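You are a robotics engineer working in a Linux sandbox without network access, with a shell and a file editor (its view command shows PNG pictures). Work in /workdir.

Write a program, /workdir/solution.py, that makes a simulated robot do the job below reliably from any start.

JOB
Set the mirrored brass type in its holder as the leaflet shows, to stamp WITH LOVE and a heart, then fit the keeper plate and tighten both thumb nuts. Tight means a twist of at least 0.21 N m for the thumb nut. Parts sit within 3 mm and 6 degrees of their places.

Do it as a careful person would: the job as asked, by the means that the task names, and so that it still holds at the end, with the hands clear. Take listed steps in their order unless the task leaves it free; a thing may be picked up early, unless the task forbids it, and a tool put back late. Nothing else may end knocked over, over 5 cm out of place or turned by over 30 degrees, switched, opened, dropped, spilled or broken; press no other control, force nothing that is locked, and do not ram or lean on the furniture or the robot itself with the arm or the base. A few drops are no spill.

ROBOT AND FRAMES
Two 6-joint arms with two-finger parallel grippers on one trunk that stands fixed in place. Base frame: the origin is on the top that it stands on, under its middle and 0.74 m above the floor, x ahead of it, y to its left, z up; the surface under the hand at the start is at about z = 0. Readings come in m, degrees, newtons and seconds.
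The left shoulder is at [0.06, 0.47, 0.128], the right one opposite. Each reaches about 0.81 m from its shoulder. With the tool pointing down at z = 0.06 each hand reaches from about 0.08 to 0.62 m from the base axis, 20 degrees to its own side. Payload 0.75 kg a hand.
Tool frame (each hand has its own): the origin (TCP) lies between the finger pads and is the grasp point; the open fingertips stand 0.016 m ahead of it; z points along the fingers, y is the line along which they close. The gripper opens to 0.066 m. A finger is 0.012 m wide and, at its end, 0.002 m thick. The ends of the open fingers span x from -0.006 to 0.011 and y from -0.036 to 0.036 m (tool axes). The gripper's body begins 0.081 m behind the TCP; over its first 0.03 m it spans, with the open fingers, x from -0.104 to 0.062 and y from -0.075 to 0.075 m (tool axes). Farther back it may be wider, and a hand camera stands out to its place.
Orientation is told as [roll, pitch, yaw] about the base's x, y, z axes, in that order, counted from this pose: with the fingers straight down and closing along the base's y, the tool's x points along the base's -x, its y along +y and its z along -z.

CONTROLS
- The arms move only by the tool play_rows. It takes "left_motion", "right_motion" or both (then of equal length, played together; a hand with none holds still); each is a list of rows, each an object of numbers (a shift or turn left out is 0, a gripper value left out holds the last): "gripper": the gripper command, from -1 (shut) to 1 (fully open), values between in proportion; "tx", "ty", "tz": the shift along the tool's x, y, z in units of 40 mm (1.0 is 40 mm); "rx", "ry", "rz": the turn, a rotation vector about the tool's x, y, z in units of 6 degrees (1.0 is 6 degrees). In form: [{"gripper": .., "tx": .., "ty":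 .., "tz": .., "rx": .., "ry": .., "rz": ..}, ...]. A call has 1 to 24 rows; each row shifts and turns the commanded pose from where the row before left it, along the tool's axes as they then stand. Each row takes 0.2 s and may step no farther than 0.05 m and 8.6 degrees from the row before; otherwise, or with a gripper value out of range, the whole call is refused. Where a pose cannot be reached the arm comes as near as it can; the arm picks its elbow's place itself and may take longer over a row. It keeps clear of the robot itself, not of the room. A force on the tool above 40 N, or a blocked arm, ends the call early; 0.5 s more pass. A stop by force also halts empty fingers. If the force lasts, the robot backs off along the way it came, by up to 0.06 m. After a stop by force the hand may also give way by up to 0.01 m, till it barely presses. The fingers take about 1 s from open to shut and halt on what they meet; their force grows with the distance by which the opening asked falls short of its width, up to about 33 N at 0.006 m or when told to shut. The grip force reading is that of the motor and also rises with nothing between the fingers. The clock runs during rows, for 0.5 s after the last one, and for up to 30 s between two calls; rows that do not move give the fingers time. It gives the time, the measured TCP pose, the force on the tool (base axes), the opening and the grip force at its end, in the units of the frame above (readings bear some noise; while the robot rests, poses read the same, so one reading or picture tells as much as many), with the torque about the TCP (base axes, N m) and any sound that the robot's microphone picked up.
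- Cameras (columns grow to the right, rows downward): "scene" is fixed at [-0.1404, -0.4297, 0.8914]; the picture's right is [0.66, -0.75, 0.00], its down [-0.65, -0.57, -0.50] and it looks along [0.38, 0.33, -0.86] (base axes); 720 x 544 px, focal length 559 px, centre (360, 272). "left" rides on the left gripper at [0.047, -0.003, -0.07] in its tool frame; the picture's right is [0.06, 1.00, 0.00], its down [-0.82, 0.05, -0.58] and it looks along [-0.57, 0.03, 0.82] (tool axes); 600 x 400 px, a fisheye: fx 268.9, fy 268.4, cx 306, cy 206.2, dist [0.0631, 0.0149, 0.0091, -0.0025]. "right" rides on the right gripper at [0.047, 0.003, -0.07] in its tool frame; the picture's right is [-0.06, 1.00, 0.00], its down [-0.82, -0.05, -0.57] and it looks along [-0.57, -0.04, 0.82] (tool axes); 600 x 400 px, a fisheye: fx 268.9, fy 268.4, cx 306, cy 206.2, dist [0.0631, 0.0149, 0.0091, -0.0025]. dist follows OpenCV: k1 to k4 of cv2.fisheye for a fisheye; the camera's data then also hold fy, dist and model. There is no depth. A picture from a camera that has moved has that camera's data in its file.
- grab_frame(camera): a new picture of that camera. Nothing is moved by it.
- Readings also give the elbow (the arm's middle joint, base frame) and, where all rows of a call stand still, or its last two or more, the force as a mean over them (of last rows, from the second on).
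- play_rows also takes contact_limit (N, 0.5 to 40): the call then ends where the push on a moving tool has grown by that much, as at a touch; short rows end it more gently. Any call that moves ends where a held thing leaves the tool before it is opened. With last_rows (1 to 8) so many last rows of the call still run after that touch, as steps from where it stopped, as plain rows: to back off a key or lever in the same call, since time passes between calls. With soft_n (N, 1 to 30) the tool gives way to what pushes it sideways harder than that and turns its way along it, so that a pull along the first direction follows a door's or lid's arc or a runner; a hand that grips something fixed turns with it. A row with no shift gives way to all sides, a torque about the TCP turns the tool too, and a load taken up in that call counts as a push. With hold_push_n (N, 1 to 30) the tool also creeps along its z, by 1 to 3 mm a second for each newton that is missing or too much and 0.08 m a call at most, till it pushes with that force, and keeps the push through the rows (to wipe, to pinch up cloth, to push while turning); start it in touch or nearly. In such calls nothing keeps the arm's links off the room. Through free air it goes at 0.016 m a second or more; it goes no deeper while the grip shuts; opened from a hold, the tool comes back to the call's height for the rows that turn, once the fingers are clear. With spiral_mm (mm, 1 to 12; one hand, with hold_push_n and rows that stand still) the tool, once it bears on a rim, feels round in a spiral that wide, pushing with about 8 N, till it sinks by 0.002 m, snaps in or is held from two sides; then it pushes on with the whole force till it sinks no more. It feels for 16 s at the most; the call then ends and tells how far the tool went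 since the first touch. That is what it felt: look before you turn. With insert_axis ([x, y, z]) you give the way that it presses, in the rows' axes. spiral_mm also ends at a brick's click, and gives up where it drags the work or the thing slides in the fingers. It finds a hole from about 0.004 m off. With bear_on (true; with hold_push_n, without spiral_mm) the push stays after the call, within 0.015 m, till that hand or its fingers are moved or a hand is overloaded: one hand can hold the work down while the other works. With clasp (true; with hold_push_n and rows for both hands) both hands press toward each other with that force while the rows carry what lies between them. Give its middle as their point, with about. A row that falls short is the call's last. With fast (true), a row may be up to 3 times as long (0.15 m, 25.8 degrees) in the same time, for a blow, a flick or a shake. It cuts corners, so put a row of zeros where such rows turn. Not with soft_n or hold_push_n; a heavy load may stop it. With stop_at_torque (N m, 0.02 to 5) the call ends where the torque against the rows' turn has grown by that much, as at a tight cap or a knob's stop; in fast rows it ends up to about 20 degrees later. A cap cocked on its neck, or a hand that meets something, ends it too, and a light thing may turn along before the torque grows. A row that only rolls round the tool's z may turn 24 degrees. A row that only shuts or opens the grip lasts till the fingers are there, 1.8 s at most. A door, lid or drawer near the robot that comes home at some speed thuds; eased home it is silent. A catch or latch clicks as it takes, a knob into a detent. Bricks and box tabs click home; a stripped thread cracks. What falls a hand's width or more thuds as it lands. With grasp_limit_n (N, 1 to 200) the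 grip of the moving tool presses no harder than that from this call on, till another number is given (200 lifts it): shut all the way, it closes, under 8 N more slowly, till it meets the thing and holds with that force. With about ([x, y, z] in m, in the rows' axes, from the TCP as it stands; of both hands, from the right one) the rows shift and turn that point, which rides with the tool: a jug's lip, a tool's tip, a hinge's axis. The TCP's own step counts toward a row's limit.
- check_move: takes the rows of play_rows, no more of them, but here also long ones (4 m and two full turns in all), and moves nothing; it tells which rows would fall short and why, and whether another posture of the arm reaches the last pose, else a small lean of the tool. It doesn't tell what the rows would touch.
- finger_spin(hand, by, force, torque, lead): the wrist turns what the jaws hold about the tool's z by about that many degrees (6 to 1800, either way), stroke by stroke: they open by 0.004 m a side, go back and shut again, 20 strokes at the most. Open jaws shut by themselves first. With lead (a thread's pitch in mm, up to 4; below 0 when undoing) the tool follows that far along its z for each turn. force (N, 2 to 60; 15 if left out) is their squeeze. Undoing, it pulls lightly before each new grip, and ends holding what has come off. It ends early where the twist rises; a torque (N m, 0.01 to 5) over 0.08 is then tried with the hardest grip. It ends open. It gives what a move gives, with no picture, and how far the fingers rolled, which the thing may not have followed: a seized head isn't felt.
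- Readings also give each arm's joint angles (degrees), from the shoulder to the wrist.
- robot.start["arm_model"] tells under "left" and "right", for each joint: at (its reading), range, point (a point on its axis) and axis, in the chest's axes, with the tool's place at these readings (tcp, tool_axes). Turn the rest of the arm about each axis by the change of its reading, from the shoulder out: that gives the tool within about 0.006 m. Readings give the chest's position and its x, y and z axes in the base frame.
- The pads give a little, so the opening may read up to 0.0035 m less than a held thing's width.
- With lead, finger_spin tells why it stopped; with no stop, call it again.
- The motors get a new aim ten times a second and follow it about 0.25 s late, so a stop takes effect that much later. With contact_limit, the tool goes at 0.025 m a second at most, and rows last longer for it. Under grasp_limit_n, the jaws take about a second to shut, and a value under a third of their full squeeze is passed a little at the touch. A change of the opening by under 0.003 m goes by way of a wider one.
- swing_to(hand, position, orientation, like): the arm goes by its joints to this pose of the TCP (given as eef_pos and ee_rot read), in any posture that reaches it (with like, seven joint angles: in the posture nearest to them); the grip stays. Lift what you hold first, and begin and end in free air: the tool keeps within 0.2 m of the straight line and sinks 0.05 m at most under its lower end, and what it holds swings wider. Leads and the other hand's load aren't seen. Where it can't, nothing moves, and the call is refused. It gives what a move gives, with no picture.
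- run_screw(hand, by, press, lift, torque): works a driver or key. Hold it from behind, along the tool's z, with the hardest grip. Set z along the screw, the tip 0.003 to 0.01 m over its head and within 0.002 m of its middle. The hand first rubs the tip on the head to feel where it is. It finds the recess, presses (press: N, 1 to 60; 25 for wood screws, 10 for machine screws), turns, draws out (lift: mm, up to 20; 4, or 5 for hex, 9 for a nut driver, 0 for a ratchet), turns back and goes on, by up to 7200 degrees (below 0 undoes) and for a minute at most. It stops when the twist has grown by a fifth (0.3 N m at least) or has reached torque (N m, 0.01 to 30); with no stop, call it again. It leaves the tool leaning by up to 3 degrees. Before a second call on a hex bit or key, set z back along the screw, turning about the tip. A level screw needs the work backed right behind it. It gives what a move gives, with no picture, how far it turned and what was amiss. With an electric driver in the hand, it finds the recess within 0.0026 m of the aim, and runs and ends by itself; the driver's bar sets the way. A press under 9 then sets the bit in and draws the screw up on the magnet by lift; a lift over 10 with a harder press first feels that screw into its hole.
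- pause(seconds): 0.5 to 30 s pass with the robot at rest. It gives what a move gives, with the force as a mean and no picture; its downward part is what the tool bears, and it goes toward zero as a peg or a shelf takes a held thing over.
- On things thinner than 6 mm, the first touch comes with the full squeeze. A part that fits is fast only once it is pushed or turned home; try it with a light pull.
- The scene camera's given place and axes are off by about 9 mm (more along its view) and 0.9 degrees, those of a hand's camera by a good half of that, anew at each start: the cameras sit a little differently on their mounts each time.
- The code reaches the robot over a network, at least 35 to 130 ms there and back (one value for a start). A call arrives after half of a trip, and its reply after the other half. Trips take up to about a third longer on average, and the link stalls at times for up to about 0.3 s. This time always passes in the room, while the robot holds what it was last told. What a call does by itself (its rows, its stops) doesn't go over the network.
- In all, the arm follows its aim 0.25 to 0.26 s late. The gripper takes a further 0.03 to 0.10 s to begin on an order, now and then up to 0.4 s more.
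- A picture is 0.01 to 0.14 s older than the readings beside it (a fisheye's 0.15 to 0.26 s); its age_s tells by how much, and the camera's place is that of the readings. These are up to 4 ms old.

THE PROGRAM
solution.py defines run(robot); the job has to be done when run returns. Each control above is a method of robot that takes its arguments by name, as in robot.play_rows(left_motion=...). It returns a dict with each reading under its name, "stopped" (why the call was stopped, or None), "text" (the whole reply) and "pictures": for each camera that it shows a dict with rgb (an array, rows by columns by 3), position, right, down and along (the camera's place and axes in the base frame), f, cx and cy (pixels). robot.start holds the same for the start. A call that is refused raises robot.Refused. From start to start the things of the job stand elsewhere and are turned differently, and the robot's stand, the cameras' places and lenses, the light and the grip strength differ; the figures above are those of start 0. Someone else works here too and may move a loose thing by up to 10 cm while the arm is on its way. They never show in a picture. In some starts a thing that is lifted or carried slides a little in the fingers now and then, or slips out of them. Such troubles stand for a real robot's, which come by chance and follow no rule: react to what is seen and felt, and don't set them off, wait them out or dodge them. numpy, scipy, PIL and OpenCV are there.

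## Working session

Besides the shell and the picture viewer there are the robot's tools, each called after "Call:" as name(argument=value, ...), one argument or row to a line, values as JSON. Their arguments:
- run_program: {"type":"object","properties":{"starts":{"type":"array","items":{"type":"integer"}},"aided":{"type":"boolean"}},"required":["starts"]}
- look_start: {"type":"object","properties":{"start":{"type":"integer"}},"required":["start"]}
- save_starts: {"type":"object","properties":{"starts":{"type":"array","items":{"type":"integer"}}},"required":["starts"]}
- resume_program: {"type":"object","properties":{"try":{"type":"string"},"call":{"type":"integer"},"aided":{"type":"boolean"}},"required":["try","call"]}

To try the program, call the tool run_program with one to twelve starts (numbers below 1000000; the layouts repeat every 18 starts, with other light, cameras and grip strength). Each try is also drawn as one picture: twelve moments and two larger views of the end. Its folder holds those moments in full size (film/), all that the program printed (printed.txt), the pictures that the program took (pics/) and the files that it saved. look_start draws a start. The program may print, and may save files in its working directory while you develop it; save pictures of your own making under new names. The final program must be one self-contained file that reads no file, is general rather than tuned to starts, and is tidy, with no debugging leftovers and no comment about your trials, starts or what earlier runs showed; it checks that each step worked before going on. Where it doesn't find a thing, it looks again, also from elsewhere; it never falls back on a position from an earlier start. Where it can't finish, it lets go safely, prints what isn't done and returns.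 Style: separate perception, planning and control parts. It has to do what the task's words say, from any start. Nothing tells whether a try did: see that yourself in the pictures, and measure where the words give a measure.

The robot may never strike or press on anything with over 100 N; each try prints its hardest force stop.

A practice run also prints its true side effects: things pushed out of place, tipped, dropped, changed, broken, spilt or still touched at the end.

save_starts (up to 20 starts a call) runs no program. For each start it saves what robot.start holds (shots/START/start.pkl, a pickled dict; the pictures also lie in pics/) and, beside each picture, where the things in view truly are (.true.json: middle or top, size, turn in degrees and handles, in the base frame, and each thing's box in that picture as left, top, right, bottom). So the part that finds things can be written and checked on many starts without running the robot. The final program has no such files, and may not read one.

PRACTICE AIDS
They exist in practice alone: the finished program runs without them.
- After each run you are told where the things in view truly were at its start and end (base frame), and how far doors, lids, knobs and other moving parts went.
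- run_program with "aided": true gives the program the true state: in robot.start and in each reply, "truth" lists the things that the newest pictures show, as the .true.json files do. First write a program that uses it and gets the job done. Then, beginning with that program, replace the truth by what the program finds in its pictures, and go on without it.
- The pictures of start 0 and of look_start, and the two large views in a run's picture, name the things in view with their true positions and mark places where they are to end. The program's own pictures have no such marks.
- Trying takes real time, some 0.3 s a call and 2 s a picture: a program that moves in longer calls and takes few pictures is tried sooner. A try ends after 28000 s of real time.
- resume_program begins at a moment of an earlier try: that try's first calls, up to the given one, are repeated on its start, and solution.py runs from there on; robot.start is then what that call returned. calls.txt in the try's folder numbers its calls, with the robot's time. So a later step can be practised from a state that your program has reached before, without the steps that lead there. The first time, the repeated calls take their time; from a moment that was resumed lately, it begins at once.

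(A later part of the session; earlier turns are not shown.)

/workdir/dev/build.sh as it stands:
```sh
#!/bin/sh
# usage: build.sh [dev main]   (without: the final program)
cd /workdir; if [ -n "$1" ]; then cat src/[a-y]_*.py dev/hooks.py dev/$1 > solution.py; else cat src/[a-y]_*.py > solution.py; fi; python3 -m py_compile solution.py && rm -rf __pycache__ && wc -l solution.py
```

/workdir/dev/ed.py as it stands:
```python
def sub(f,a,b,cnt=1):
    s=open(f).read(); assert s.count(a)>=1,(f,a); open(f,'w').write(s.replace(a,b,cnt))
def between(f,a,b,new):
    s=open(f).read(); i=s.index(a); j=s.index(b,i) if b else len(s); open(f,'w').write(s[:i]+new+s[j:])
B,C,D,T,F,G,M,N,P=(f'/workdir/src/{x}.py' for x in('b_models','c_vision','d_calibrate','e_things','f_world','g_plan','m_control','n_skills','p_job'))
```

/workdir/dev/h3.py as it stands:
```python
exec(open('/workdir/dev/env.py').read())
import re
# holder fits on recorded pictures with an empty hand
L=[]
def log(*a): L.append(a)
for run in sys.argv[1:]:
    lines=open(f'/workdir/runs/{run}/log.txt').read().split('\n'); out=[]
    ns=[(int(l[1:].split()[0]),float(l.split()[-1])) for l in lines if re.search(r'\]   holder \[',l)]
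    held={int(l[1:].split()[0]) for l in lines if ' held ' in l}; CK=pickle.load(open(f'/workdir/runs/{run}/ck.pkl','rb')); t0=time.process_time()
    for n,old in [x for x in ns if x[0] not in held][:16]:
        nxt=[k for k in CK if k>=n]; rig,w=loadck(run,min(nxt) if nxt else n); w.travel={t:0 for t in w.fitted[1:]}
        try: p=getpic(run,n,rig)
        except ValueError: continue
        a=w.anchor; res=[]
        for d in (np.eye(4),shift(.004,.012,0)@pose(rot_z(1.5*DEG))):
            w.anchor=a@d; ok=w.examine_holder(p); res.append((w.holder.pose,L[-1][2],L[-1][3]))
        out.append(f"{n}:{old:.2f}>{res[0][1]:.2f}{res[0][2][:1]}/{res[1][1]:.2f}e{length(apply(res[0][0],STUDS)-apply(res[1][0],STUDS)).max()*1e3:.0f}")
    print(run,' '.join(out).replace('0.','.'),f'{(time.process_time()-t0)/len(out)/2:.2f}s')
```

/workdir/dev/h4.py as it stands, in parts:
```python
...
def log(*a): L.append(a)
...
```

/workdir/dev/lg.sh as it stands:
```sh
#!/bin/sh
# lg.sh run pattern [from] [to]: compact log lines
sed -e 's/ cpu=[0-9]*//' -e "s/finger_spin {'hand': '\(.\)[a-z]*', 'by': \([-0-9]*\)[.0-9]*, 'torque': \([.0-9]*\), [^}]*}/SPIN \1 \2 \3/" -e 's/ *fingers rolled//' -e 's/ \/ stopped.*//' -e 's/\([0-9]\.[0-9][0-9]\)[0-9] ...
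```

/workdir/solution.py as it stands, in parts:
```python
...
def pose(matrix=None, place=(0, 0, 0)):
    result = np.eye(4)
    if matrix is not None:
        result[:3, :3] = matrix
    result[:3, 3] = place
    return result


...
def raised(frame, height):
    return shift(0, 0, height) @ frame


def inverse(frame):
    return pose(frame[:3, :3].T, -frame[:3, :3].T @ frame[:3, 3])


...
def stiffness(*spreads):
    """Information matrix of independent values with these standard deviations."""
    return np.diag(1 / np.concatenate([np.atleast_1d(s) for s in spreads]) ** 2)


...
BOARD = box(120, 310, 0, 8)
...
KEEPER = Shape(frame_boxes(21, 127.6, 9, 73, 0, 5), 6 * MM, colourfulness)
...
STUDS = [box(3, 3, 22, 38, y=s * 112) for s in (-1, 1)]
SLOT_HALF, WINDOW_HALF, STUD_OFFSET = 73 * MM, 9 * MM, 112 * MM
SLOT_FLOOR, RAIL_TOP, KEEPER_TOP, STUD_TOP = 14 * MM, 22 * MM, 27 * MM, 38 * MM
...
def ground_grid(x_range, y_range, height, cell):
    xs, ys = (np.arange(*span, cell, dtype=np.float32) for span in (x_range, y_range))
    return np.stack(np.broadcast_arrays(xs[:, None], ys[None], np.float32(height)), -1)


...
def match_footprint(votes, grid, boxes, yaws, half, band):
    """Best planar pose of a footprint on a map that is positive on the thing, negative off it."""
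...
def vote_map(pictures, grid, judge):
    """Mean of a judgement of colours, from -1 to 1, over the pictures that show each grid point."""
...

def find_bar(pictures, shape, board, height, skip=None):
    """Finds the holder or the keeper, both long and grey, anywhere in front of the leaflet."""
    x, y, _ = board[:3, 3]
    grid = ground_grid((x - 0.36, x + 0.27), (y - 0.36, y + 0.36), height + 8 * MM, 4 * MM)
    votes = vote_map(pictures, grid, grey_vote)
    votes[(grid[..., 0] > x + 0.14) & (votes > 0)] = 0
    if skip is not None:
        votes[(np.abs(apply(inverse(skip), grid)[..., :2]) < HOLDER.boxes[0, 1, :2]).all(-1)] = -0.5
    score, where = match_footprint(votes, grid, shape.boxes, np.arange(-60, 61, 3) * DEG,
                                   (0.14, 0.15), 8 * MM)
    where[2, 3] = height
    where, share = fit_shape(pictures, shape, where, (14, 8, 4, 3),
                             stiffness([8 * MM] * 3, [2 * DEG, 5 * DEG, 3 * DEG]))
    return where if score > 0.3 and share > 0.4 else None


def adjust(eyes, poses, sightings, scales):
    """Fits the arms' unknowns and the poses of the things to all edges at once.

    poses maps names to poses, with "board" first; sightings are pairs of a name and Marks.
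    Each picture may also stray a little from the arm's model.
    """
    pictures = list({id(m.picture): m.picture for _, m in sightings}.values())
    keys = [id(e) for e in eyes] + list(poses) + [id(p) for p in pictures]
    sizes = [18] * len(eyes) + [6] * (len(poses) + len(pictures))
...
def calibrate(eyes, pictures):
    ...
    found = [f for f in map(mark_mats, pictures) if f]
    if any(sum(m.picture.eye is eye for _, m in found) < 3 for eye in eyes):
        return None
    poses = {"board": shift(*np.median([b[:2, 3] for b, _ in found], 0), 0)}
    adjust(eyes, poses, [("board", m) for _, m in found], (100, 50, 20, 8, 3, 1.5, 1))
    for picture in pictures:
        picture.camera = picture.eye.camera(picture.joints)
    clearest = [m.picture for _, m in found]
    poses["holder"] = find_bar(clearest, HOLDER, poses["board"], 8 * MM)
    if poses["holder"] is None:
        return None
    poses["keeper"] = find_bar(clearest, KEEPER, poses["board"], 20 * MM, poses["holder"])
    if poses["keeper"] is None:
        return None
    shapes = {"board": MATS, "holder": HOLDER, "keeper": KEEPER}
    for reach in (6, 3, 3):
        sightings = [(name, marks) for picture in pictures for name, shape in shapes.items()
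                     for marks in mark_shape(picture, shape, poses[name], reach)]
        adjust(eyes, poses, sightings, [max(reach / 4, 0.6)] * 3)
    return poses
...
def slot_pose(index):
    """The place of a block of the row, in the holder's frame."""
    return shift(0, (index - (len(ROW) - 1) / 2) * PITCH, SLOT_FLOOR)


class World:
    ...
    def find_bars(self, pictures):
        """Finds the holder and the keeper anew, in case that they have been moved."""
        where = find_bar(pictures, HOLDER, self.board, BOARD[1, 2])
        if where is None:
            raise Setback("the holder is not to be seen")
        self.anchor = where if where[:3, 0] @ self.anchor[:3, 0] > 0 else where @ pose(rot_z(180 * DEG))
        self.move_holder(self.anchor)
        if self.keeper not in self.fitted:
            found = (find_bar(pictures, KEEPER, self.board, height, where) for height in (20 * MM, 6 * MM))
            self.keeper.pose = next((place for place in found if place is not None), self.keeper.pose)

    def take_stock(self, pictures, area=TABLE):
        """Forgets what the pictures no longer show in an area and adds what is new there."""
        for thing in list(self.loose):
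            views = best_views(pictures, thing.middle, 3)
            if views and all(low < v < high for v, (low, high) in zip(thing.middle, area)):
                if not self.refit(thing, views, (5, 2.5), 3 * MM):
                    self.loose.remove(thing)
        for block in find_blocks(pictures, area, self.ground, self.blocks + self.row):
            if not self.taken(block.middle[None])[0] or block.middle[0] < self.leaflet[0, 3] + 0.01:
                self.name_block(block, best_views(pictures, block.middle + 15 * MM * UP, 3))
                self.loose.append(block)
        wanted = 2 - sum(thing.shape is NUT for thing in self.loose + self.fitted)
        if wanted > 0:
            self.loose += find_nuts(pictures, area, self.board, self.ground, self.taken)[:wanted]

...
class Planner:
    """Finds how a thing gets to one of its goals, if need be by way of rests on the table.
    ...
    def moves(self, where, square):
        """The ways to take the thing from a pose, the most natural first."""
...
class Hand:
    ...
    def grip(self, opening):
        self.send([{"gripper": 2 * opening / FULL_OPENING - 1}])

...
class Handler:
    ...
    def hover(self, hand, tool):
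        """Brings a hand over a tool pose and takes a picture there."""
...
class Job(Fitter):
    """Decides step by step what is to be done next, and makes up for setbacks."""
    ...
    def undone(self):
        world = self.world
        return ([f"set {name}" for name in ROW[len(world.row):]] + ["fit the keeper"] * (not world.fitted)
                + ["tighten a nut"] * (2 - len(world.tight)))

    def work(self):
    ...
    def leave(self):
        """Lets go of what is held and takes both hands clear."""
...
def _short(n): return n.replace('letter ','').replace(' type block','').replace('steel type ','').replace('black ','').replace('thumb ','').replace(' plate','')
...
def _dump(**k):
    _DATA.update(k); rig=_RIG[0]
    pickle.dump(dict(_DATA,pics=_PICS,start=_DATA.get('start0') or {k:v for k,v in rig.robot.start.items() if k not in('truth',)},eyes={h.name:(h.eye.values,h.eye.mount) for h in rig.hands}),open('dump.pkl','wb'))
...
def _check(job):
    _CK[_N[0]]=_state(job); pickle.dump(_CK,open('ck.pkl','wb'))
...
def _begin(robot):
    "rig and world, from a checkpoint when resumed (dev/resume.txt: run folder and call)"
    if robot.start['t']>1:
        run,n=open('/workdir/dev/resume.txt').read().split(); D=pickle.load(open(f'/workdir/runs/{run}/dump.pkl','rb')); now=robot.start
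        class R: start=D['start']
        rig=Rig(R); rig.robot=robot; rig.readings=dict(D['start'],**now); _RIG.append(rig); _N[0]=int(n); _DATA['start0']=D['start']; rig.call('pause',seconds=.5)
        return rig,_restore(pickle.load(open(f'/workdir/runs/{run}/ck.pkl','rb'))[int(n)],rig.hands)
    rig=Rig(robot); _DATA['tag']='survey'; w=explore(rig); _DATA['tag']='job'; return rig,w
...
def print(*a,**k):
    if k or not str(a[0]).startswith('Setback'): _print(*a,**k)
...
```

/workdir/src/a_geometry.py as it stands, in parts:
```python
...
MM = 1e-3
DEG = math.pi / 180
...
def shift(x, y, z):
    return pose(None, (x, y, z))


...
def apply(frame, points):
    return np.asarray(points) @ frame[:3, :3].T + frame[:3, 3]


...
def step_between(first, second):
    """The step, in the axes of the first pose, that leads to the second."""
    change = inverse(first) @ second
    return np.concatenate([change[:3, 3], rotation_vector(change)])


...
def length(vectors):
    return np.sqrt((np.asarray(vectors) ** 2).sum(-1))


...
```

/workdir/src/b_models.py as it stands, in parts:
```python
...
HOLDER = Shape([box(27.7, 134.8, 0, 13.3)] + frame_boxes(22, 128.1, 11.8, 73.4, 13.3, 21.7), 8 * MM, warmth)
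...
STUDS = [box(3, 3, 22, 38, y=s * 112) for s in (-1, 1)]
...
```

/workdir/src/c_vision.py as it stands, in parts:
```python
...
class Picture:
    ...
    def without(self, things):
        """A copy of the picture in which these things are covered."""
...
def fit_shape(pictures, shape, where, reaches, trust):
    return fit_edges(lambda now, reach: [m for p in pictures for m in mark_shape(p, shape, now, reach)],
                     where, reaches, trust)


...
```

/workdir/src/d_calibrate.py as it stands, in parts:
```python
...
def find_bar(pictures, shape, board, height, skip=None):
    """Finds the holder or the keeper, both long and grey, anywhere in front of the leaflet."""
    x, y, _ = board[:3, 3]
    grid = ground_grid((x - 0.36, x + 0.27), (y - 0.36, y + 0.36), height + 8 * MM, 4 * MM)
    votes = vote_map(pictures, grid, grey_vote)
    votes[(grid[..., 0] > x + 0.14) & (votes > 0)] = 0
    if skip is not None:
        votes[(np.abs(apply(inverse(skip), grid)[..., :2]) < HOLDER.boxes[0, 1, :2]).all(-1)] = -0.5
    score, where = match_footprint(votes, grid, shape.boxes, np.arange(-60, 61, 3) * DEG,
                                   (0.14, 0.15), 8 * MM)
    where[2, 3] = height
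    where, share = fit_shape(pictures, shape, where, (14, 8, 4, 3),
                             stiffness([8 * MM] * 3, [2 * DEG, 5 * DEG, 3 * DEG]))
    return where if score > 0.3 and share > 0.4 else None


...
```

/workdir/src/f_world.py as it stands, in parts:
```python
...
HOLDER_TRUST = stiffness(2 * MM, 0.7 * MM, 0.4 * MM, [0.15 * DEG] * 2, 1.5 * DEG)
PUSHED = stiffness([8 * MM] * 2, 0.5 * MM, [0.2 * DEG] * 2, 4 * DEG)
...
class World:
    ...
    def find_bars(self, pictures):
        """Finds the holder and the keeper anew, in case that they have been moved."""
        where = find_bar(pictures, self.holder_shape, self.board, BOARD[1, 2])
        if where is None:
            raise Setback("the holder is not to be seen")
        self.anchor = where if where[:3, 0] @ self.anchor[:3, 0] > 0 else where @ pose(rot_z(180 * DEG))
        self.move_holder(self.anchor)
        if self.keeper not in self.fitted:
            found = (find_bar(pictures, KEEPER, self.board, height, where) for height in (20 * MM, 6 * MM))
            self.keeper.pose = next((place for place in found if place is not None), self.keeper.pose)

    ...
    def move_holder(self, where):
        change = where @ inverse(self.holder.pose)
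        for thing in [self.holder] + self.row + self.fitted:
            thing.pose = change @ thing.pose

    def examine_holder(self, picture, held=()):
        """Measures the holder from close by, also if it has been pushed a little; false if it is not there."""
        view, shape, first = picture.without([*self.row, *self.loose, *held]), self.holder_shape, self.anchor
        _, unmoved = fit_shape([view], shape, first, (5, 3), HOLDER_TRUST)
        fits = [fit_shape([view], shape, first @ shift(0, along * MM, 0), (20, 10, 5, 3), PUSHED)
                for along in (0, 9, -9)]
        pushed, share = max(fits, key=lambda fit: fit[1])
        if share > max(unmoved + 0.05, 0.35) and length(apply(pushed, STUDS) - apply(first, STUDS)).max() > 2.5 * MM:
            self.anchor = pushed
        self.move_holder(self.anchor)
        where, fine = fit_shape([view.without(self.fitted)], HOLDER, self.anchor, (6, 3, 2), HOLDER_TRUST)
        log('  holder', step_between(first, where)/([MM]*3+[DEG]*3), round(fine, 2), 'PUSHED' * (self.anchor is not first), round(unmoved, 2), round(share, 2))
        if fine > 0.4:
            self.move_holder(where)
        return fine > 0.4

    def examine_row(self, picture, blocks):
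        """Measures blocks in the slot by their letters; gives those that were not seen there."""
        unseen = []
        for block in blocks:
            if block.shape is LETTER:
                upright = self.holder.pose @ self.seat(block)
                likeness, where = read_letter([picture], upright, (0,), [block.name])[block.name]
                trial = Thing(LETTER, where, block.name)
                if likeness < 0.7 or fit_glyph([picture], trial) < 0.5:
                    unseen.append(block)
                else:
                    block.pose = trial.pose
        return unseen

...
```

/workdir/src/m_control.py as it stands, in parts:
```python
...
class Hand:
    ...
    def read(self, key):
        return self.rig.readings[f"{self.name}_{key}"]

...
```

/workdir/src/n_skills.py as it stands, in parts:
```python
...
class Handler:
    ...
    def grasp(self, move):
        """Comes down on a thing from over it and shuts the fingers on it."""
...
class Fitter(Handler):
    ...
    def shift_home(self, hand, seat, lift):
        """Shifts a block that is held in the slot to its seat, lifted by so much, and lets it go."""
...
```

View /tmp/m.png

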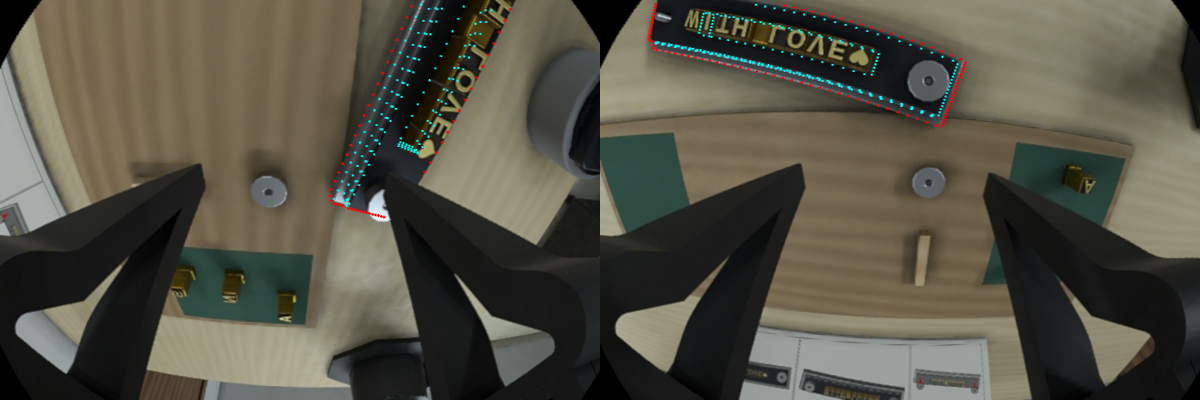

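```bash
cd /workdir; python3 - <<'E'
exec(open('/workdir/dev/ed.py').read())
between(F,'        view, shape, first =','    def examine_row','''        def fit(start):
            self.move_holder(start)
            view = picture.without([*self.row, *self.fitted[1:], *self.loose, *held])
            where, share = fit_shape([view.without(self.fitted)], HOLDER, start, (6, 3, 2), HOLDER_TRUST)
            return where, share, share + fit_shape([view], self.holder_shape, where, (3,), HOLDER_TRUST)[1]

        first, whole = self.anchor, picture.without([*self.row, *self.loose, *held])
        best = fit(first)
        for along in 0, 8 * MM, -8 * MM:
            pushed, _ = fit_shape([whole], self.holder_shape, first @ shift(0, along, 0), (20, 10, 5), PUSHED)
            if length(apply(pushed, STUDS) - apply(best[0], STUDS)).max() > 2.5 * MM:
                trial = fit(pushed)
                if trial[1] > 0.4 and trial[2] > best[2] + 0.09:
                    self.anchor, best = trial[0], trial
        log('  holder', step_between(first, best[0])/([MM]*3+[DEG]*3), round(best[1], 2), 'PUSHED' * (self.anchor is not first), round(best[2], 2), 0)
        self.move_holder(best[0] if best[1] > 0.33 else first)
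        return best[1] > 0.33

''')
sub(D,'''    return where if score > 0.3 and share > 0.4 else None''','''    log('  bar', round(score, 2), round(share, 2))
    return where if score > 0.25 and share > 0.33 else None''')
E
sed -i '/^for sh in/,$d' dev/h4.py; echo 'w.find_bars(P); print(L[-1],step_between(old,w.holder.pose)/([MM]*3+[DEG]*3))' >> dev/h4.py; python3 dev/h4.py 2>&1 | tail -8;  python3 dev/h3.py 018_start27 018_start21
```

```text
023_start0 175:.88(1.28,.00)/.91e2/.91e2 | 190:.36(.66,.00)/.57e13/.48e2 | 267:.54(.89,.00)/.55e1/.53e1 | 269:.57(.89,.00)/.61e1/.61e1 | 319:.55(.96,.00)/.55e0/.55e0 | 348:.58(1.15,.00)/.57e0/.58e0 | 351:.67(1.00,.00)/.54e1/.53e1 | 383:.84(1.29,.00)/.84e0/.84e0 | 399:.77(1.25,.00)/.80e1/.77e0 | 414:.48(.77,.00)/.48e0/.48e0
018_start27 376:.86P(1.49,.00)/.90e0/.89e0 | 394:.68P(1.35,.00)/.70e0/.68e0 | 495:.96P(1.53,.00)/.62e21/.93e0
018_start33 404:.96P(1.64,.00)/.32e9/.96e0 | 421:.75P(1.12,.00)/.72e5/.66e19
018_start19 332:.77P(1.31,.00)/.79e0/.75e5 | 349:.04(.10,.00)/.05e14/.33e10 | 411:.07(.18,.00)/.03e14/.58e16
018_start21 368:.10(.23,.00)/.12e14/.11e8 | 378:.07(.14,.00)/.10e14/.09e8
('  bar', 0.47, 0.36) [-5.10 -6.58  2.20  1.89  2.41  2.69]
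018_start27 63:.90>.90/.90e0 81:.82>.83/.84e0 98:.69>.71/.70e1 155:.74>.72/.73e0 174:.84>.84/.85e1 211:.84>.83/.84e0 238:.80>.83P/.83e1 274:.82>.82/.82e0 291:.78>.76/.79e0 306:.74>.75/.72e12 0.11s
018_start21 62:.89>.89/.87e0 79:.71>.71/.73e1 96:.86>.86/.86e0 113:.78>.78/.80e1 129:.88>.88/.89e0 164:.81>.81/.83e0 182:.85>.85/.82e2 200:.79>.79/.80e0 217:.79>.78/.77e0 286:.94>.94/.94e0 0.09s
```

```bash
cd /workdir; python3 - <<'E'
exec(open('/workdir/dev/ed.py').read())
between(D,'def find_bar','def adjust','''def find_bar(pictures, shape, board, heights, skip=None, hints=()):
    """Finds the holder or the keeper, both long and grey, anywhere in front of the leaflet."""
    x, y, _ = board[:3, 3]
    grid = ground_grid((x - 0.36, x + 0.27), (y - 0.36, y + 0.36), heights[0] + 8 * MM, 4 * MM)
    votes = vote_map(pictures, grid, grey_vote)
    votes[(grid[..., 0] > x + 0.14) & (votes > 0)] = 0
    if skip is not None:
        votes[(np.abs(apply(inverse(skip), grid)[..., :2]) < HOLDER.boxes[0, 1, :2]).all(-1)] = -0.5
    score, where = match_footprint(votes, grid, shape.boxes, np.arange(-60, 61, 3) * DEG,
                                   (0.14, 0.15), 8 * MM)
    starts = [raised(where, height) for height in heights if score > 0.25] + list(hints)
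    trust = stiffness([8 * MM] * 3, [2 * DEG, 5 * DEG, 3 * DEG])
    where, share = max((fit_shape(pictures, shape, start, (14, 8, 4, 3), trust) for start in starts),
                       key=lambda fit: fit[1], default=(None, 0))
    log('  bar', round(score, 2), round(share, 2))
    return where if share > 0.35 else None


''')
sub(D,'HOLDER, poses["board"], 8 * MM)','HOLDER, poses["board"], HOLDER_HEIGHTS)')
sub(D,'KEEPER, poses["board"], 20 * MM, poses','KEEPER, poses["board"], KEEPER_HEIGHTS, poses')
sub(B,'''SLOT_HALF, WINDOW''','''HOLDER_HEIGHTS, KEEPER_HEIGHTS = (8 * MM, 3 * MM), (20 * MM, 7 * MM)  # at which they may lie
SLOT_HALF, WINDOW''')
sub(F,'self.holder_shape, self.board, BOARD[1, 2])','self.holder_shape, self.board, HOLDER_HEIGHTS, hints=[self.anchor])')
between(F,'            found = (find_bar','    def take_stock','''            found = find_bar(pictures, KEEPER, self.board, KEEPER_HEIGHTS, where, [self.keeper.pose])
            self.keeper.pose = self.keeper.pose if found is None else found

''')
E
python3 dev/h4.py 2>&1 | tail -1
cat > dev/m_f.py <<'E'
# resume before the keeper: spoil the row, cock the first nut
def _tr(rig):
    r=rig.robot.grab_frame(camera='scene'); _N[0]+=1
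    tr=r.get('truth') or []; tr=tr['things'] if isinstance(tr,dict) else tr; hy=[t for t in tr if 'holder' in t['name']][0]['centre'][1]
    ys=sorted(t['centre'][1]-hy for t in tr if 'block' in t['name'] and t['centre'][2]>.033)
    return np.round((np.array(ys)-(np.arange(len(ys))-4.5)*.0143)*1e3,1),' '.join(f"{_short(t['name'])[-6:][0].upper()}{np.round(np.array(t['centre'])*1e3).astype(int).tolist()}{t['yaw']:.0f}/{t['tilt']}".replace(', ',',') for t in tr if 'nut' in t['name'] or 'holder' in t['name'] or 'keeper' in t['name'])
_step=Job.step
def _st(self):
    _check(self); _dump(); log('TRUTH',*_tr(self.rig)); _step(self)
Job.step=_st
_sn=Job.start_nut
def _s2(self,hand,seat): _sn(self,hand,shift(*(((.0027,0),(0,.0027))[len(self.world.fitted)-1]),0)@seat)
Job.start_nut=_s2
def run(robot):
    try:
        rig,world=_begin(robot); job=Job(rig,world)
        b=world.row[-1]; m=Planner(world,job.hands,b,[]).moves(b.pose,True)[0]; job.hover(m.hand,b.pose@m.grip.tool); job.grasp(m); job.shift_home(m.hand,shift(0,-.005,0)@slot_pose(9),.5)
        job.work(); job.leave(); log('END',job.undone(),*_tr(rig)); print('END',job.undone()); _check(job)
    except Exception: log(traceback.format_exc()); print('EXC')
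    _dump()
E
dev/build.sh m_f.py; python3 -m pyflakes solution.py 2>/dev/null | head; cp -r src /tmp/src_backup_0
```

```text
('  bar', 0.47, 0.47) [-5.20 -4.79  0.85  0.40 -0.17  3.35]
2544 solution.py
```

Call:
resume_program(
  try="014_start8",
  call=235,
  aided=true,
)

```text
start 8: the program ran to its end; ended at 753 s after 291 calls; force stops 0; side effects: none; picture: runs/026_start8/film.png
truly, at the start (base frame, m): steel type holder middle [0.252, 0.06, 0.027], turned -90.0 degrees; letter w type block middle [0.419, 0.278, 0.025], turned 28.0 degrees; letter i type block middle [0.419, -0.246, 0.025], turned 57.0 degrees; letter t type block middle [0.284, -0.134, 0.025], turned -26.0 degrees; letter h type block middle [0.25, -0.228, 0.025], turned 98.0 degrees; blank type block middle [0.144, 0.14, 0.013], turned 158.0 degrees; letter l type block middle [0.396, 0.081, 0.025], turned -132.0 degrees; letter o type block middle [0.432, 0.093, 0.025], turned -162.0 degrees; letter v type block middle [0.345, -0.248, 0.025], turned 144.0 degrees; letter e type block middle [0.151, 0.023, 0.017], turned 32.0 degrees; heart type block middle [0.377, 0.288, 0.025], turned -98.0 degrees; black keeper plate middle [0.34, 0.06, 0.023], turned -90.0 degrees; thumb nut middle [0.431, 0.03, 0.015], turned -44.0 degrees; thumb nut middle [0.445, -0.116, 0.012], turned -63.0 degrees; letter n type block middle [0.295, 0.26, 0.025], turned -90.0 degrees; letter s type block middle [0.35, 0.26, 0.025], turned -90.0 degrees
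truly, at the end (base frame, m): steel type holder middle [0.252, 0.061, 0.027], turned -90.0 degrees; letter w type block middle [0.253, -0.003, 0.039], turned -89.0 degrees; letter i type block middle [0.253, 0.011, 0.039], turned 91.0 degrees; letter t type block middle [0.253, 0.026, 0.039], turned -90.0 degrees; letter h type block middle [0.253, 0.04, 0.039], turned 90.0 degrees; blank type block middle [0.253, 0.054, 0.035], turned 90.0 degrees; letter l type block middle [0.252, 0.068, 0.039], turned -90.0 degrees; letter o type block middle [0.252, 0.082, 0.039], turned 90.0 degrees; letter v type block middle [0.252, 0.098, 0.039], turned -89.0 degrees; letter e type block middle [0.252, 0.112, 0.039], turned -89.0 degrees; heart type block middle [0.252, 0.126, 0.039], turned -90.0 degrees; black keeper plate middle [0.252, 0.061, 0.032], turned -90.0 degrees; thumb nut middle [0.244, 0.231, 0.015], turned 89.0 degrees; thumb nut middle [0.252, -0.051, 0.041], turned -56.0 degrees; letter a type block middle [0.24, 0.291, 0.025], turned -90.0 degrees; letter n type block middle [0.295, 0.261, 0.025], turned -90.0 degrees
END ['tighten a nut']
```

```bash
cd /workdir; W=170 dev/lg.sh $(ls runs | tail -1) 'TRUTH|misses|SETB|nut \[|pulled|stroke|END|Error|PUSHED|keeper |held' | grep -v 'stroke False' | cut -c1-170
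```

```text
[247 t=364] TRUTH [-0.6 -0.9 -1.2 -1.5 -1.9 -2.1 -2.4 -2.8 -3. -3.4] H[252,60,27]-90/0 K[340,60,23]-90/0 N[431,30,15]-44/0 N[445,-116,12]-62/43
[251 t=370] misses -0.5 -0.9 -1.3 -1.7 - -2.2 -2.6 -3.0 -3.2 -4.1
[251 t=370] misses -0.3 -0.8 -1.3 -1.7 - -2.2 -2.6 -3.1 -3.4 -
[264 t=389] misses -0.6 -0.8 -0.1 -0.1 - -0.7 -1.0 -1.3 -1.6 -2.4
[264 t=389] misses -0.4 -0.7 -0.0 -0.1 - -0.5 -1.0 -1.4 -1.8 -
[278 t=409] misses -0.5 -0.6 0.0 -0.1 - -0.6 -0.9 1.2 0.9 -0.2
[278 t=409] misses -0.4 -0.6 0.1 0.1 - -0.4 -1.0 1.1 0.8 -
[279 t=409] TRUTH [-0.6 -0.9 -0.2 -0.5 -0.8 -1.1 -1.4 1.3 1. 0.6] H[252,60,27]-90/0 K[340,60,23]-90/0 N[431,30,15]-44/0 N[445,-116,12]-62/43
[281 t=412] approach keeper keeper False True [ 0.17 0.15 0.14 0. -0. 0.08]
[283 t=415] pick keeper left ease 1.00 open 58 lean 0 err [-0.4 0.75 -1.61 0.01 0.17 0.12]
[287 t=421] held True [-0.12 -0.18 1.15 -0.21 0.47 -0.12]
[289 t=422] keeper 0 1 -0.28 -0.46
[297 t=435] TRUTH [-0.6 -0.9 -0.2 -0.5 -0.8 -0.1 -0.4 1.3 1. 0.6] H[252,60,27]-90/0 K[252,59,33]-90/0 N[431,30,15]-44/0 N[445,-116,12]-62/43
[301 t=442] misses 0.1 -0.2 0.1 0.1 - -0.3 -0.8 1.3 1.1 -
[301 t=442] misses -0.5 -0.8 -0.4 -0.4 - -0.8 -1.3 0.7 0.4 -0.4
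[302 t=442] TRUTH [-0.6 -0.9 -0.2 -0.5 -0.8 -0.1 -0.4 1.3 1. 0.6] H[252,60,27]-90/0 K[252,59,33]-90/0 N[431,30,15]-44/0 N[445,-116,12]-62/43
[311 t=463] held True [ 0.44 0.42 0.26 1.51 -0.81 0.59]
[313 t=466] put nut [ 255. -135. 8.] [ 0.39 1.45 0.87 0.51 -0.02 -0.02]
[316 t=469] TRUTH [-0.6 -0.9 -0.2 -0.5 -0.8 -0.1 -0.4 1.3 1. 0.6] H[252,60,27]-90/0 K[252,59,33]-90/0 N[431,30,15]-44/0 N[254,-129,15]-55/0
[324 t=481] held False [-0. 0. 0. 0. 0. 0.]
[341 t=507] TRUTH [ 0.4 0.1 -0.2 0.5 0.2 -0.1 -0.4 1.3 1. 0.6] H[252,60,27]-90/0 K[252,59,33]-90/0 N[431,30,15]-44/0 N[252,-52,47]-36/0
[341 t=507] strokes right -120 105
[343 t=510] nut [0.71 0.71 0.71 0.69 0.27] [-0.25 0.91 -0. ]
[394 t=613] stroke True 167 -0.21 24.9 -0.1
[399 t=618] nut [0.17 0.17 0.15 0.56 0.17] [-1. 3.14 -0.01]
[406 t=626] pulled [0.21 0.28 0.3 0.34] 25.1
[408 t=627] TRUTH [ 0.4 0. 0.8 0.5 0.2 -0.1 -0.4 1.3 1. 0.6] H[252,61,27]-90/0 K[252,61,32]-90/0 N[431,31,15]-44/0 N[252,-51,41]-56/0
[418 t=653] held True [ 1.3 -0.29 -0.12 -1.46 2.56 0.27]
[420 t=656] put nut [180. 165. 0.] [ 0.3 0.8 -0.19 0.36 -0.02 0.12]
[423 t=660] TRUTH [ 0.4 0. 0.8 0.5 0.2 -0.1 -0.4 1.3 1. 0.6] H[252,61,27]-90/0 K[252,61,32]-90/0 N[176,171,7]-50/0 N[252,-51,41]-56/0
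[431 t=671] held True [ 0.59 -0.11 -0.18 -1.8 0.15 -0.25]
[439 t=680] TRUTH [ 0.4 0. 0.8 0.5 0.2 -0.1 -0.4 1.3 1. 0.6] H[252,61,27]-90/0 K[252,61,32]-90/0 N[244,231,15]89/180 N[252,-51,41]-56/0
[439 t=680] strokes left -30 105
[441 t=683] SETBACK the holder is not where it was
[442 t=683] TRUTH [ 0.4 0. 0.8 0.5 0.2 -0.1 -0.4 1.3 1. 0.6] H[252,61,27]-90/0 K[252,61,32]-90/0 N[244,231,15]89/180 N[252,-51,41]-56/0
[491 t=747] TRUTH [ 0.4 0. 0.8 0.5 0.2 -0.1 -0.4 1.3 1. 0.6] H[252,61,27]-90/0 K[252,61,32]-90/0 N[244,231,15]89/180 N[252,-51,41]-56/0
[491 t=747] SETBACK no hand can turn the nut
[492 t=747] TRUTH [ 0.4 0. 0.8 0.5 0.2 -0.1 -0.4 1.3 1. 0.6] H[252,61,27]-90/0 K[252,61,32]-90/0 N[244,231,15]89/180 N[252,-51,41]-56/0
[492 t=747] SETBACK no hand can turn the nut
[493 t=747] TRUTH [ 0.4 0. 0.8 0.5 0.2 -0.1 -0.4 1.3 1. 0.6] H[252,61,27]-90/0 K[252,61,32]-90/0 N[244,231,15]89/180 N[252,-51,41]-56/0
[493 t=747] SETBACK no hand can turn the nut
[494 t=747] TRUTH [ 0.4 0. 0.8 0.5 0.2 -0.1 -0.4 1.3 1. 0.6] H[252,61,27]-90/0 K[252,61,32]-90/0 N[244,231,15]89/180 N[252,-51,41]-56/0
[494 t=747] SETBACK no hand can turn the nut
[495 t=747] TRUTH [ 0.4 0. 0.8 0.5 0.2 -0.1 -0.4 1.3 1. 0.6] H[252,61,27]-90/0 K[252,61,32]-90/0 N[244,231,15]89/180 N[252,-51,41]-56/0
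[495 t=747] SETBACK no hand can turn the nut
[496 t=747] TRUTH [ 0.4 0. 0.8 0.5 0.2 -0.1 -0.4 1.3 1. 0.6] H[252,61,27]-90/0 K[252,61,32]-90/0 N[244,231,15]89/180 N[252,-51,41]-56/0
[496 t=747] SETBACK no hand can turn the nut
[497 t=747] TRUTH [ 0.4 0. 0.8 0.5 0.2 -0.1 -0.4 1.3 1. 0.6] H[252,61,27]-90/0 K[252,61,32]-90/0 N[244,231,15]89/180 N[252,-51,41]-56/0
[497 t=747] SETBACK no hand can turn the nut
[498 t=747] TRUTH [ 0.4 0. 0.8 0.5 0.2 -0.1 -0.4 1.3 1. 0.6] H[252,61,27]-90/0 K[252,61,32]-90/0 N[244,231,15]89/180 N[252,-51,41]-56/0
[498 t=747] SETBACK no hand can turn the nut
[499 t=747] TRUTH [ 0.4 0. 0.8 0.5 0.2 -0.1 -0.4 1.3 1. 0.6] H[252,61,27]-90/0 K[252,61,32]-90/0 N[244,231,15]89/180 N[252,-51,41]-56/0
[499 t=747] SETBACK no hand can turn the nut
[500 t=747] TRUTH [ 0.4 0. 0.8 0.5 0.2 -0.1 -0.4 1.3 1. 0.6] H[252,61,27]-90/0 K[252,61,32]-90/0 N[244,231,15]89/180 N[252,-51,41]-56/0
[500 t=747] SETBACK no hand can turn the nut
[501 t=747] TRUTH [ 0.4 0. 0.8 0.5 0.2 -0.1 -0.4 1.3 1. 0.6] H[252,61,27]-90/0 K[252,61,32]-90/0 N[244,231,15]89/180 N[252,-51,41]-56/0
[501 t=747] SETBACK no hand can turn the nut
[502 t=747] TRUTH [ 0.4 0. 0.8 0.5 0.2 -0.1 -0.4 1.3 1. 0.6] H[252,61,27]-90/0 K[252,61,32]-90/0 N[244,231,15]89/180 N[252,-51,41]-56/0
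[502 t=747] SETBACK no hand can turn the nut
[503 t=747] TRUTH [ 0.4 0. 0.8 0.5 0.2 -0.1 -0.4 1.3 1. 0.6] H[252,61,27]-90/0 K[252,61,32]-90/0 N[244,231,15]89/180 N[252,-51,41]-56/0
[503 t=747] SETBACK no hand can turn the nut
[504 t=747] TRUTH [ 0.4 0. 0.8 0.5 0.2 -0.1 -0.4 1.3 1. 0.6] H[252,61,27]-90/0 K[252,61,32]-90/0 N[244,231,15]89/180 N[252,-51,41]-56/0
[504 t=747] SETBACK no hand can turn the nut
[505 t=747] TRUTH [ 0.4 0. 0.8 0.5 0.2 -0.1 -0.4 1.3 1. 0.6] H[252,61,27]-90/0 K[252,61,32]-90/0 N[244,231,15]89/180 N[252,-51,41]-56/0
[505 t=747] SETBACK no hand can turn the nut
[506 t=747] TRUTH [ 0.4 0. 0.8 0.5 0.2 -0.1 -0.4 1.3 1. 0.6] H[252,61,27]-90/0 K[252,61,32]-90/0 N[244,231,15]89/180 N[252,-51,41]-56/0
[506 t=747] SETBACK no hand can turn the nut
[507 t=747] TRUTH [ 0.4 0. 0.8 0.5 0.2 -0.1 -0.4 1.3 1. 0.6] H[252,61,27]-90/0 K[252,61,32]-90/0 N[244,231,15]89/180 N[252,-51,41]-56/0
[507 t=747] SETBACK no hand can turn the nut
[508 t=747] TRUTH [ 0.4 0. 0.8 0.5 0.2 -0.1 -0.4 1.3 1. 0.6] H[252,61,27]-90/0 K[252,61,32]-90/0 N[244,231,15]89/180 N[252,-51,41]-56/0
[508 t=747] SETBACK no hand can turn the nut
[509 t=747] TRUTH [ 0.4 0. 0.8 0.5 0.2 -0.1 -0.4 1.3 1. 0.6] H[252,61,27]-90/0 K[252,61,32]-90/0 N[244,231,15]89/180 N[252,-51,41]-56/0
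[509 t=747] SETBACK no hand can turn the nut
[510 t=747] TRUTH [ 0.4 0. 0.8 0.5 0.2 -0.1 -0.4 1.3 1. 0.6] H[252,61,27]-90/0 K[252,61,32]-90/0 N[244,231,15]89/180 N[252,-51,41]-56/0
[510 t=747] SETBACK no hand can turn the nut
[511 t=747] TRUTH [ 0.4 0. 0.8 0.5 0.2 -0.1 -0.4 1.3 1. 0.6] H[252,61,27]-90/0 K[252,61,32]-90/0 N[244,231,15]89/180 N[252,-51,41]-56/0
[511 t=747] SETBACK no hand can turn the nut
[512 t=747] TRUTH [ 0.4 0. 0.8 0.5 0.2 -0.1 -0.4 1.3 1. 0.6] H[252,61,27]-90/0 K[252,61,32]-90/0 N[244,231,15]89/180 N[252,-51,41]-56/0
[512 t=747] SETBACK no hand can turn the nut
[513 t=747] TRUTH [ 0.4 0. 0.8 0.5 0.2 -0.1 -0.4 1.3 1. 0.6] H[252,61,27]-90/0 K[252,61,32]-90/0 N[244,231,15]89/180 N[252,-51,41]-56/0
[513 t=747] SETBACK no hand can turn the nut
[514 t=747] TRUTH [ 0.4 0. 0.8 0.5 0.2 -0.1 -0.4 1.3 1. 0.6] H[252,61,27]-90/0 K[252,61,32]-90/0 N[244,231,15]89/180 N[252,-51,41]-56/0
[514 t=747] SETBACK no hand can turn the nut
[515 t=747] TRUTH [ 0.4 0. 0.8 0.5 0.2 -0.1 -0.4 1.3 1. 0.6] H[252,61,27]-90/0 K[252,61,32]-90/0 N[244,231,15]89/180 N[252,-51,41]-56/0
[515 t=747] SETBACK no hand can turn the nut
[516 t=747] TRUTH [ 0.4 0. 0.8 0.5 0.2 -0.1 -0.4 1.3 1. 0.6] H[252,61,27]-90/0 K[252,61,32]-90/0 N[244,231,15]89/180 N[252,-51,41]-56/0
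[516 t=747] SETBACK no hand can turn the nut
[517 t=747] TRUTH [ 0.4 0. 0.8 0.5 0.2 -0.1 -0.4 1.3 1. 0.6] H[252,61,27]-90/0 K[252,61,32]-90/0 N[244,231,15]89/180 N[252,-51,41]-56/0
[517 t=747] SETBACK no hand can turn the nut
[518 t=747] TRUTH [ 0.4 0. 0.8 0.5 0.2 -0.1 -0.4 1.3 1. 0.6] H[252,61,27]-90/0 K[252,61,32]-90/0 N[244,231,15]89/180 N[252,-51,41]-56/0
[518 t=747] SETBACK no hand can turn the nut
[519 t=747] TRUTH [ 0.4 0. 0.8 0.5 0.2 -0.1 -0.4 1.3 1. 0.6] H[252,61,27]-90/0 K[252,61,32]-90/0 N[244,231,15]89/180 N[252,-51,41]-56/0
[519 t=747] SETBACK no hand can turn the nut
[520 t=747] TRUTH [ 0.4 0. 0.8 0.5 0.2 -0.1 -0.4 1.3 1. 0.6] H[252,61,27]-90/0 K[252,61,32]-90/0 N[244,231,15]89/180 N[252,-51,41]-56/0
[520 t=747] SETBACK no hand can turn the nut
[521 t=747] TRUTH [ 0.4 0. 0.8 0.5 0.2 -0.1 -0.4 1.3 1. 0.6] H[252,61,27]-90/0 K[252,61,32]-90/0 N[244,231,15]89/180 N[252,-51,41]-56/0
[521 t=747] SETBACK no hand can turn the nut
[522 t=747] TRUTH [ 0.4 0. 0.8 0.5 0.2 -0.1 -0.4 1.3 1. 0.6] H[252,61,27]-90/0 K[252,61,32]-90/0 N[244,231,15]89/180 N[252,-51,41]-56/0
[522 t=747] SETBACK no hand can turn the nut
[523 t=747] TRUTH [ 0.4 0. 0.8 0.5 0.2 -0.1 -0.4 1.3 1. 0.6] H[252,61,27]-90/0 K[252,61,32]-90/0 N[244,231,15]89/180 N[252,-51,41]-56/0
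[523 t=747] SETBACK no hand can turn the nut
[524 t=747] TRUTH [ 0.4 0. 0.8 0.5 0.2 -0.1 -0.4 1.3 1. 0.6] H[252,61,27]-90/0 K[252,61,32]-90/0 N[244,231,15]89/180 N[252,-51,41]-56/0
[524 t=747] SETBACK no hand can turn the nut
[525 t=747] TRUTH [ 0.4 0. 0.8 0.5 0.2 -0.1 -0.4 1.3 1. 0.6] H[252,61,27]-90/0 K[252,61,32]-90/0 N[244,231,15]89/180 N[252,-51,41]-56/0
[525 t=747] SETBACK no hand can turn the nut
[526 t=747] END ['tighten a nut'] [ 0.4 0. 0.8 0.5 0.2 -0.1 -0.4 1.3 1. 0.6] H[252,61,27]-90/0 K[252,61,32]-90/0 N[244,231,15]89/180 N[252,-51,41]-56/0
```

```bash
cd /workdir; wc -l src/*; ls dev; ls tries 2>/dev/null | tail -5; ls
```

```text
   181 src/a_geometry.py
   224 src/b_models.py
   238 src/c_vision.py
   149 src/d_calibrate.py
   314 src/e_things.py
   249 src/f_world.py
   348 src/g_plan.py
   152 src/m_control.py
   434 src/n_skills.py
   170 src/p_job.py
  2459 total
ba0.py
ba1.py
base0.py
base1.py
build.sh
ed.py
env.py
fing.pkl
fing0.py
fing1.py
fit0.py
h1.py
h2.py
h3.py
h4.py
hooks.py
kin1.py
lay.py
lg.sh
m_a.py
m_b.py
m_c.py
m_collect.py
m_d.py
m_e.py
m_f.py
m_servo.py
m_servo2.py
mont.py
mv.py
mv2.py
mv3.py
p1.py
poses.pkl
resume.txt
sc1.py
sc2.py
t1.py
t2.py
t3.py
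t4.py
t5.py
t6.py
t7.py
t8.py
t9.py
v1.py
v10.py
v2.py
v2b.py
v2c.py
v2d.py
v3.py
v4.py
v5.py
v6.py
v7.py
v8.py
v9.py
vis0.py
w1.py
w2.py
w3.py
w4.py
dev
pics
runs
shots
solution.py
src
start0
```

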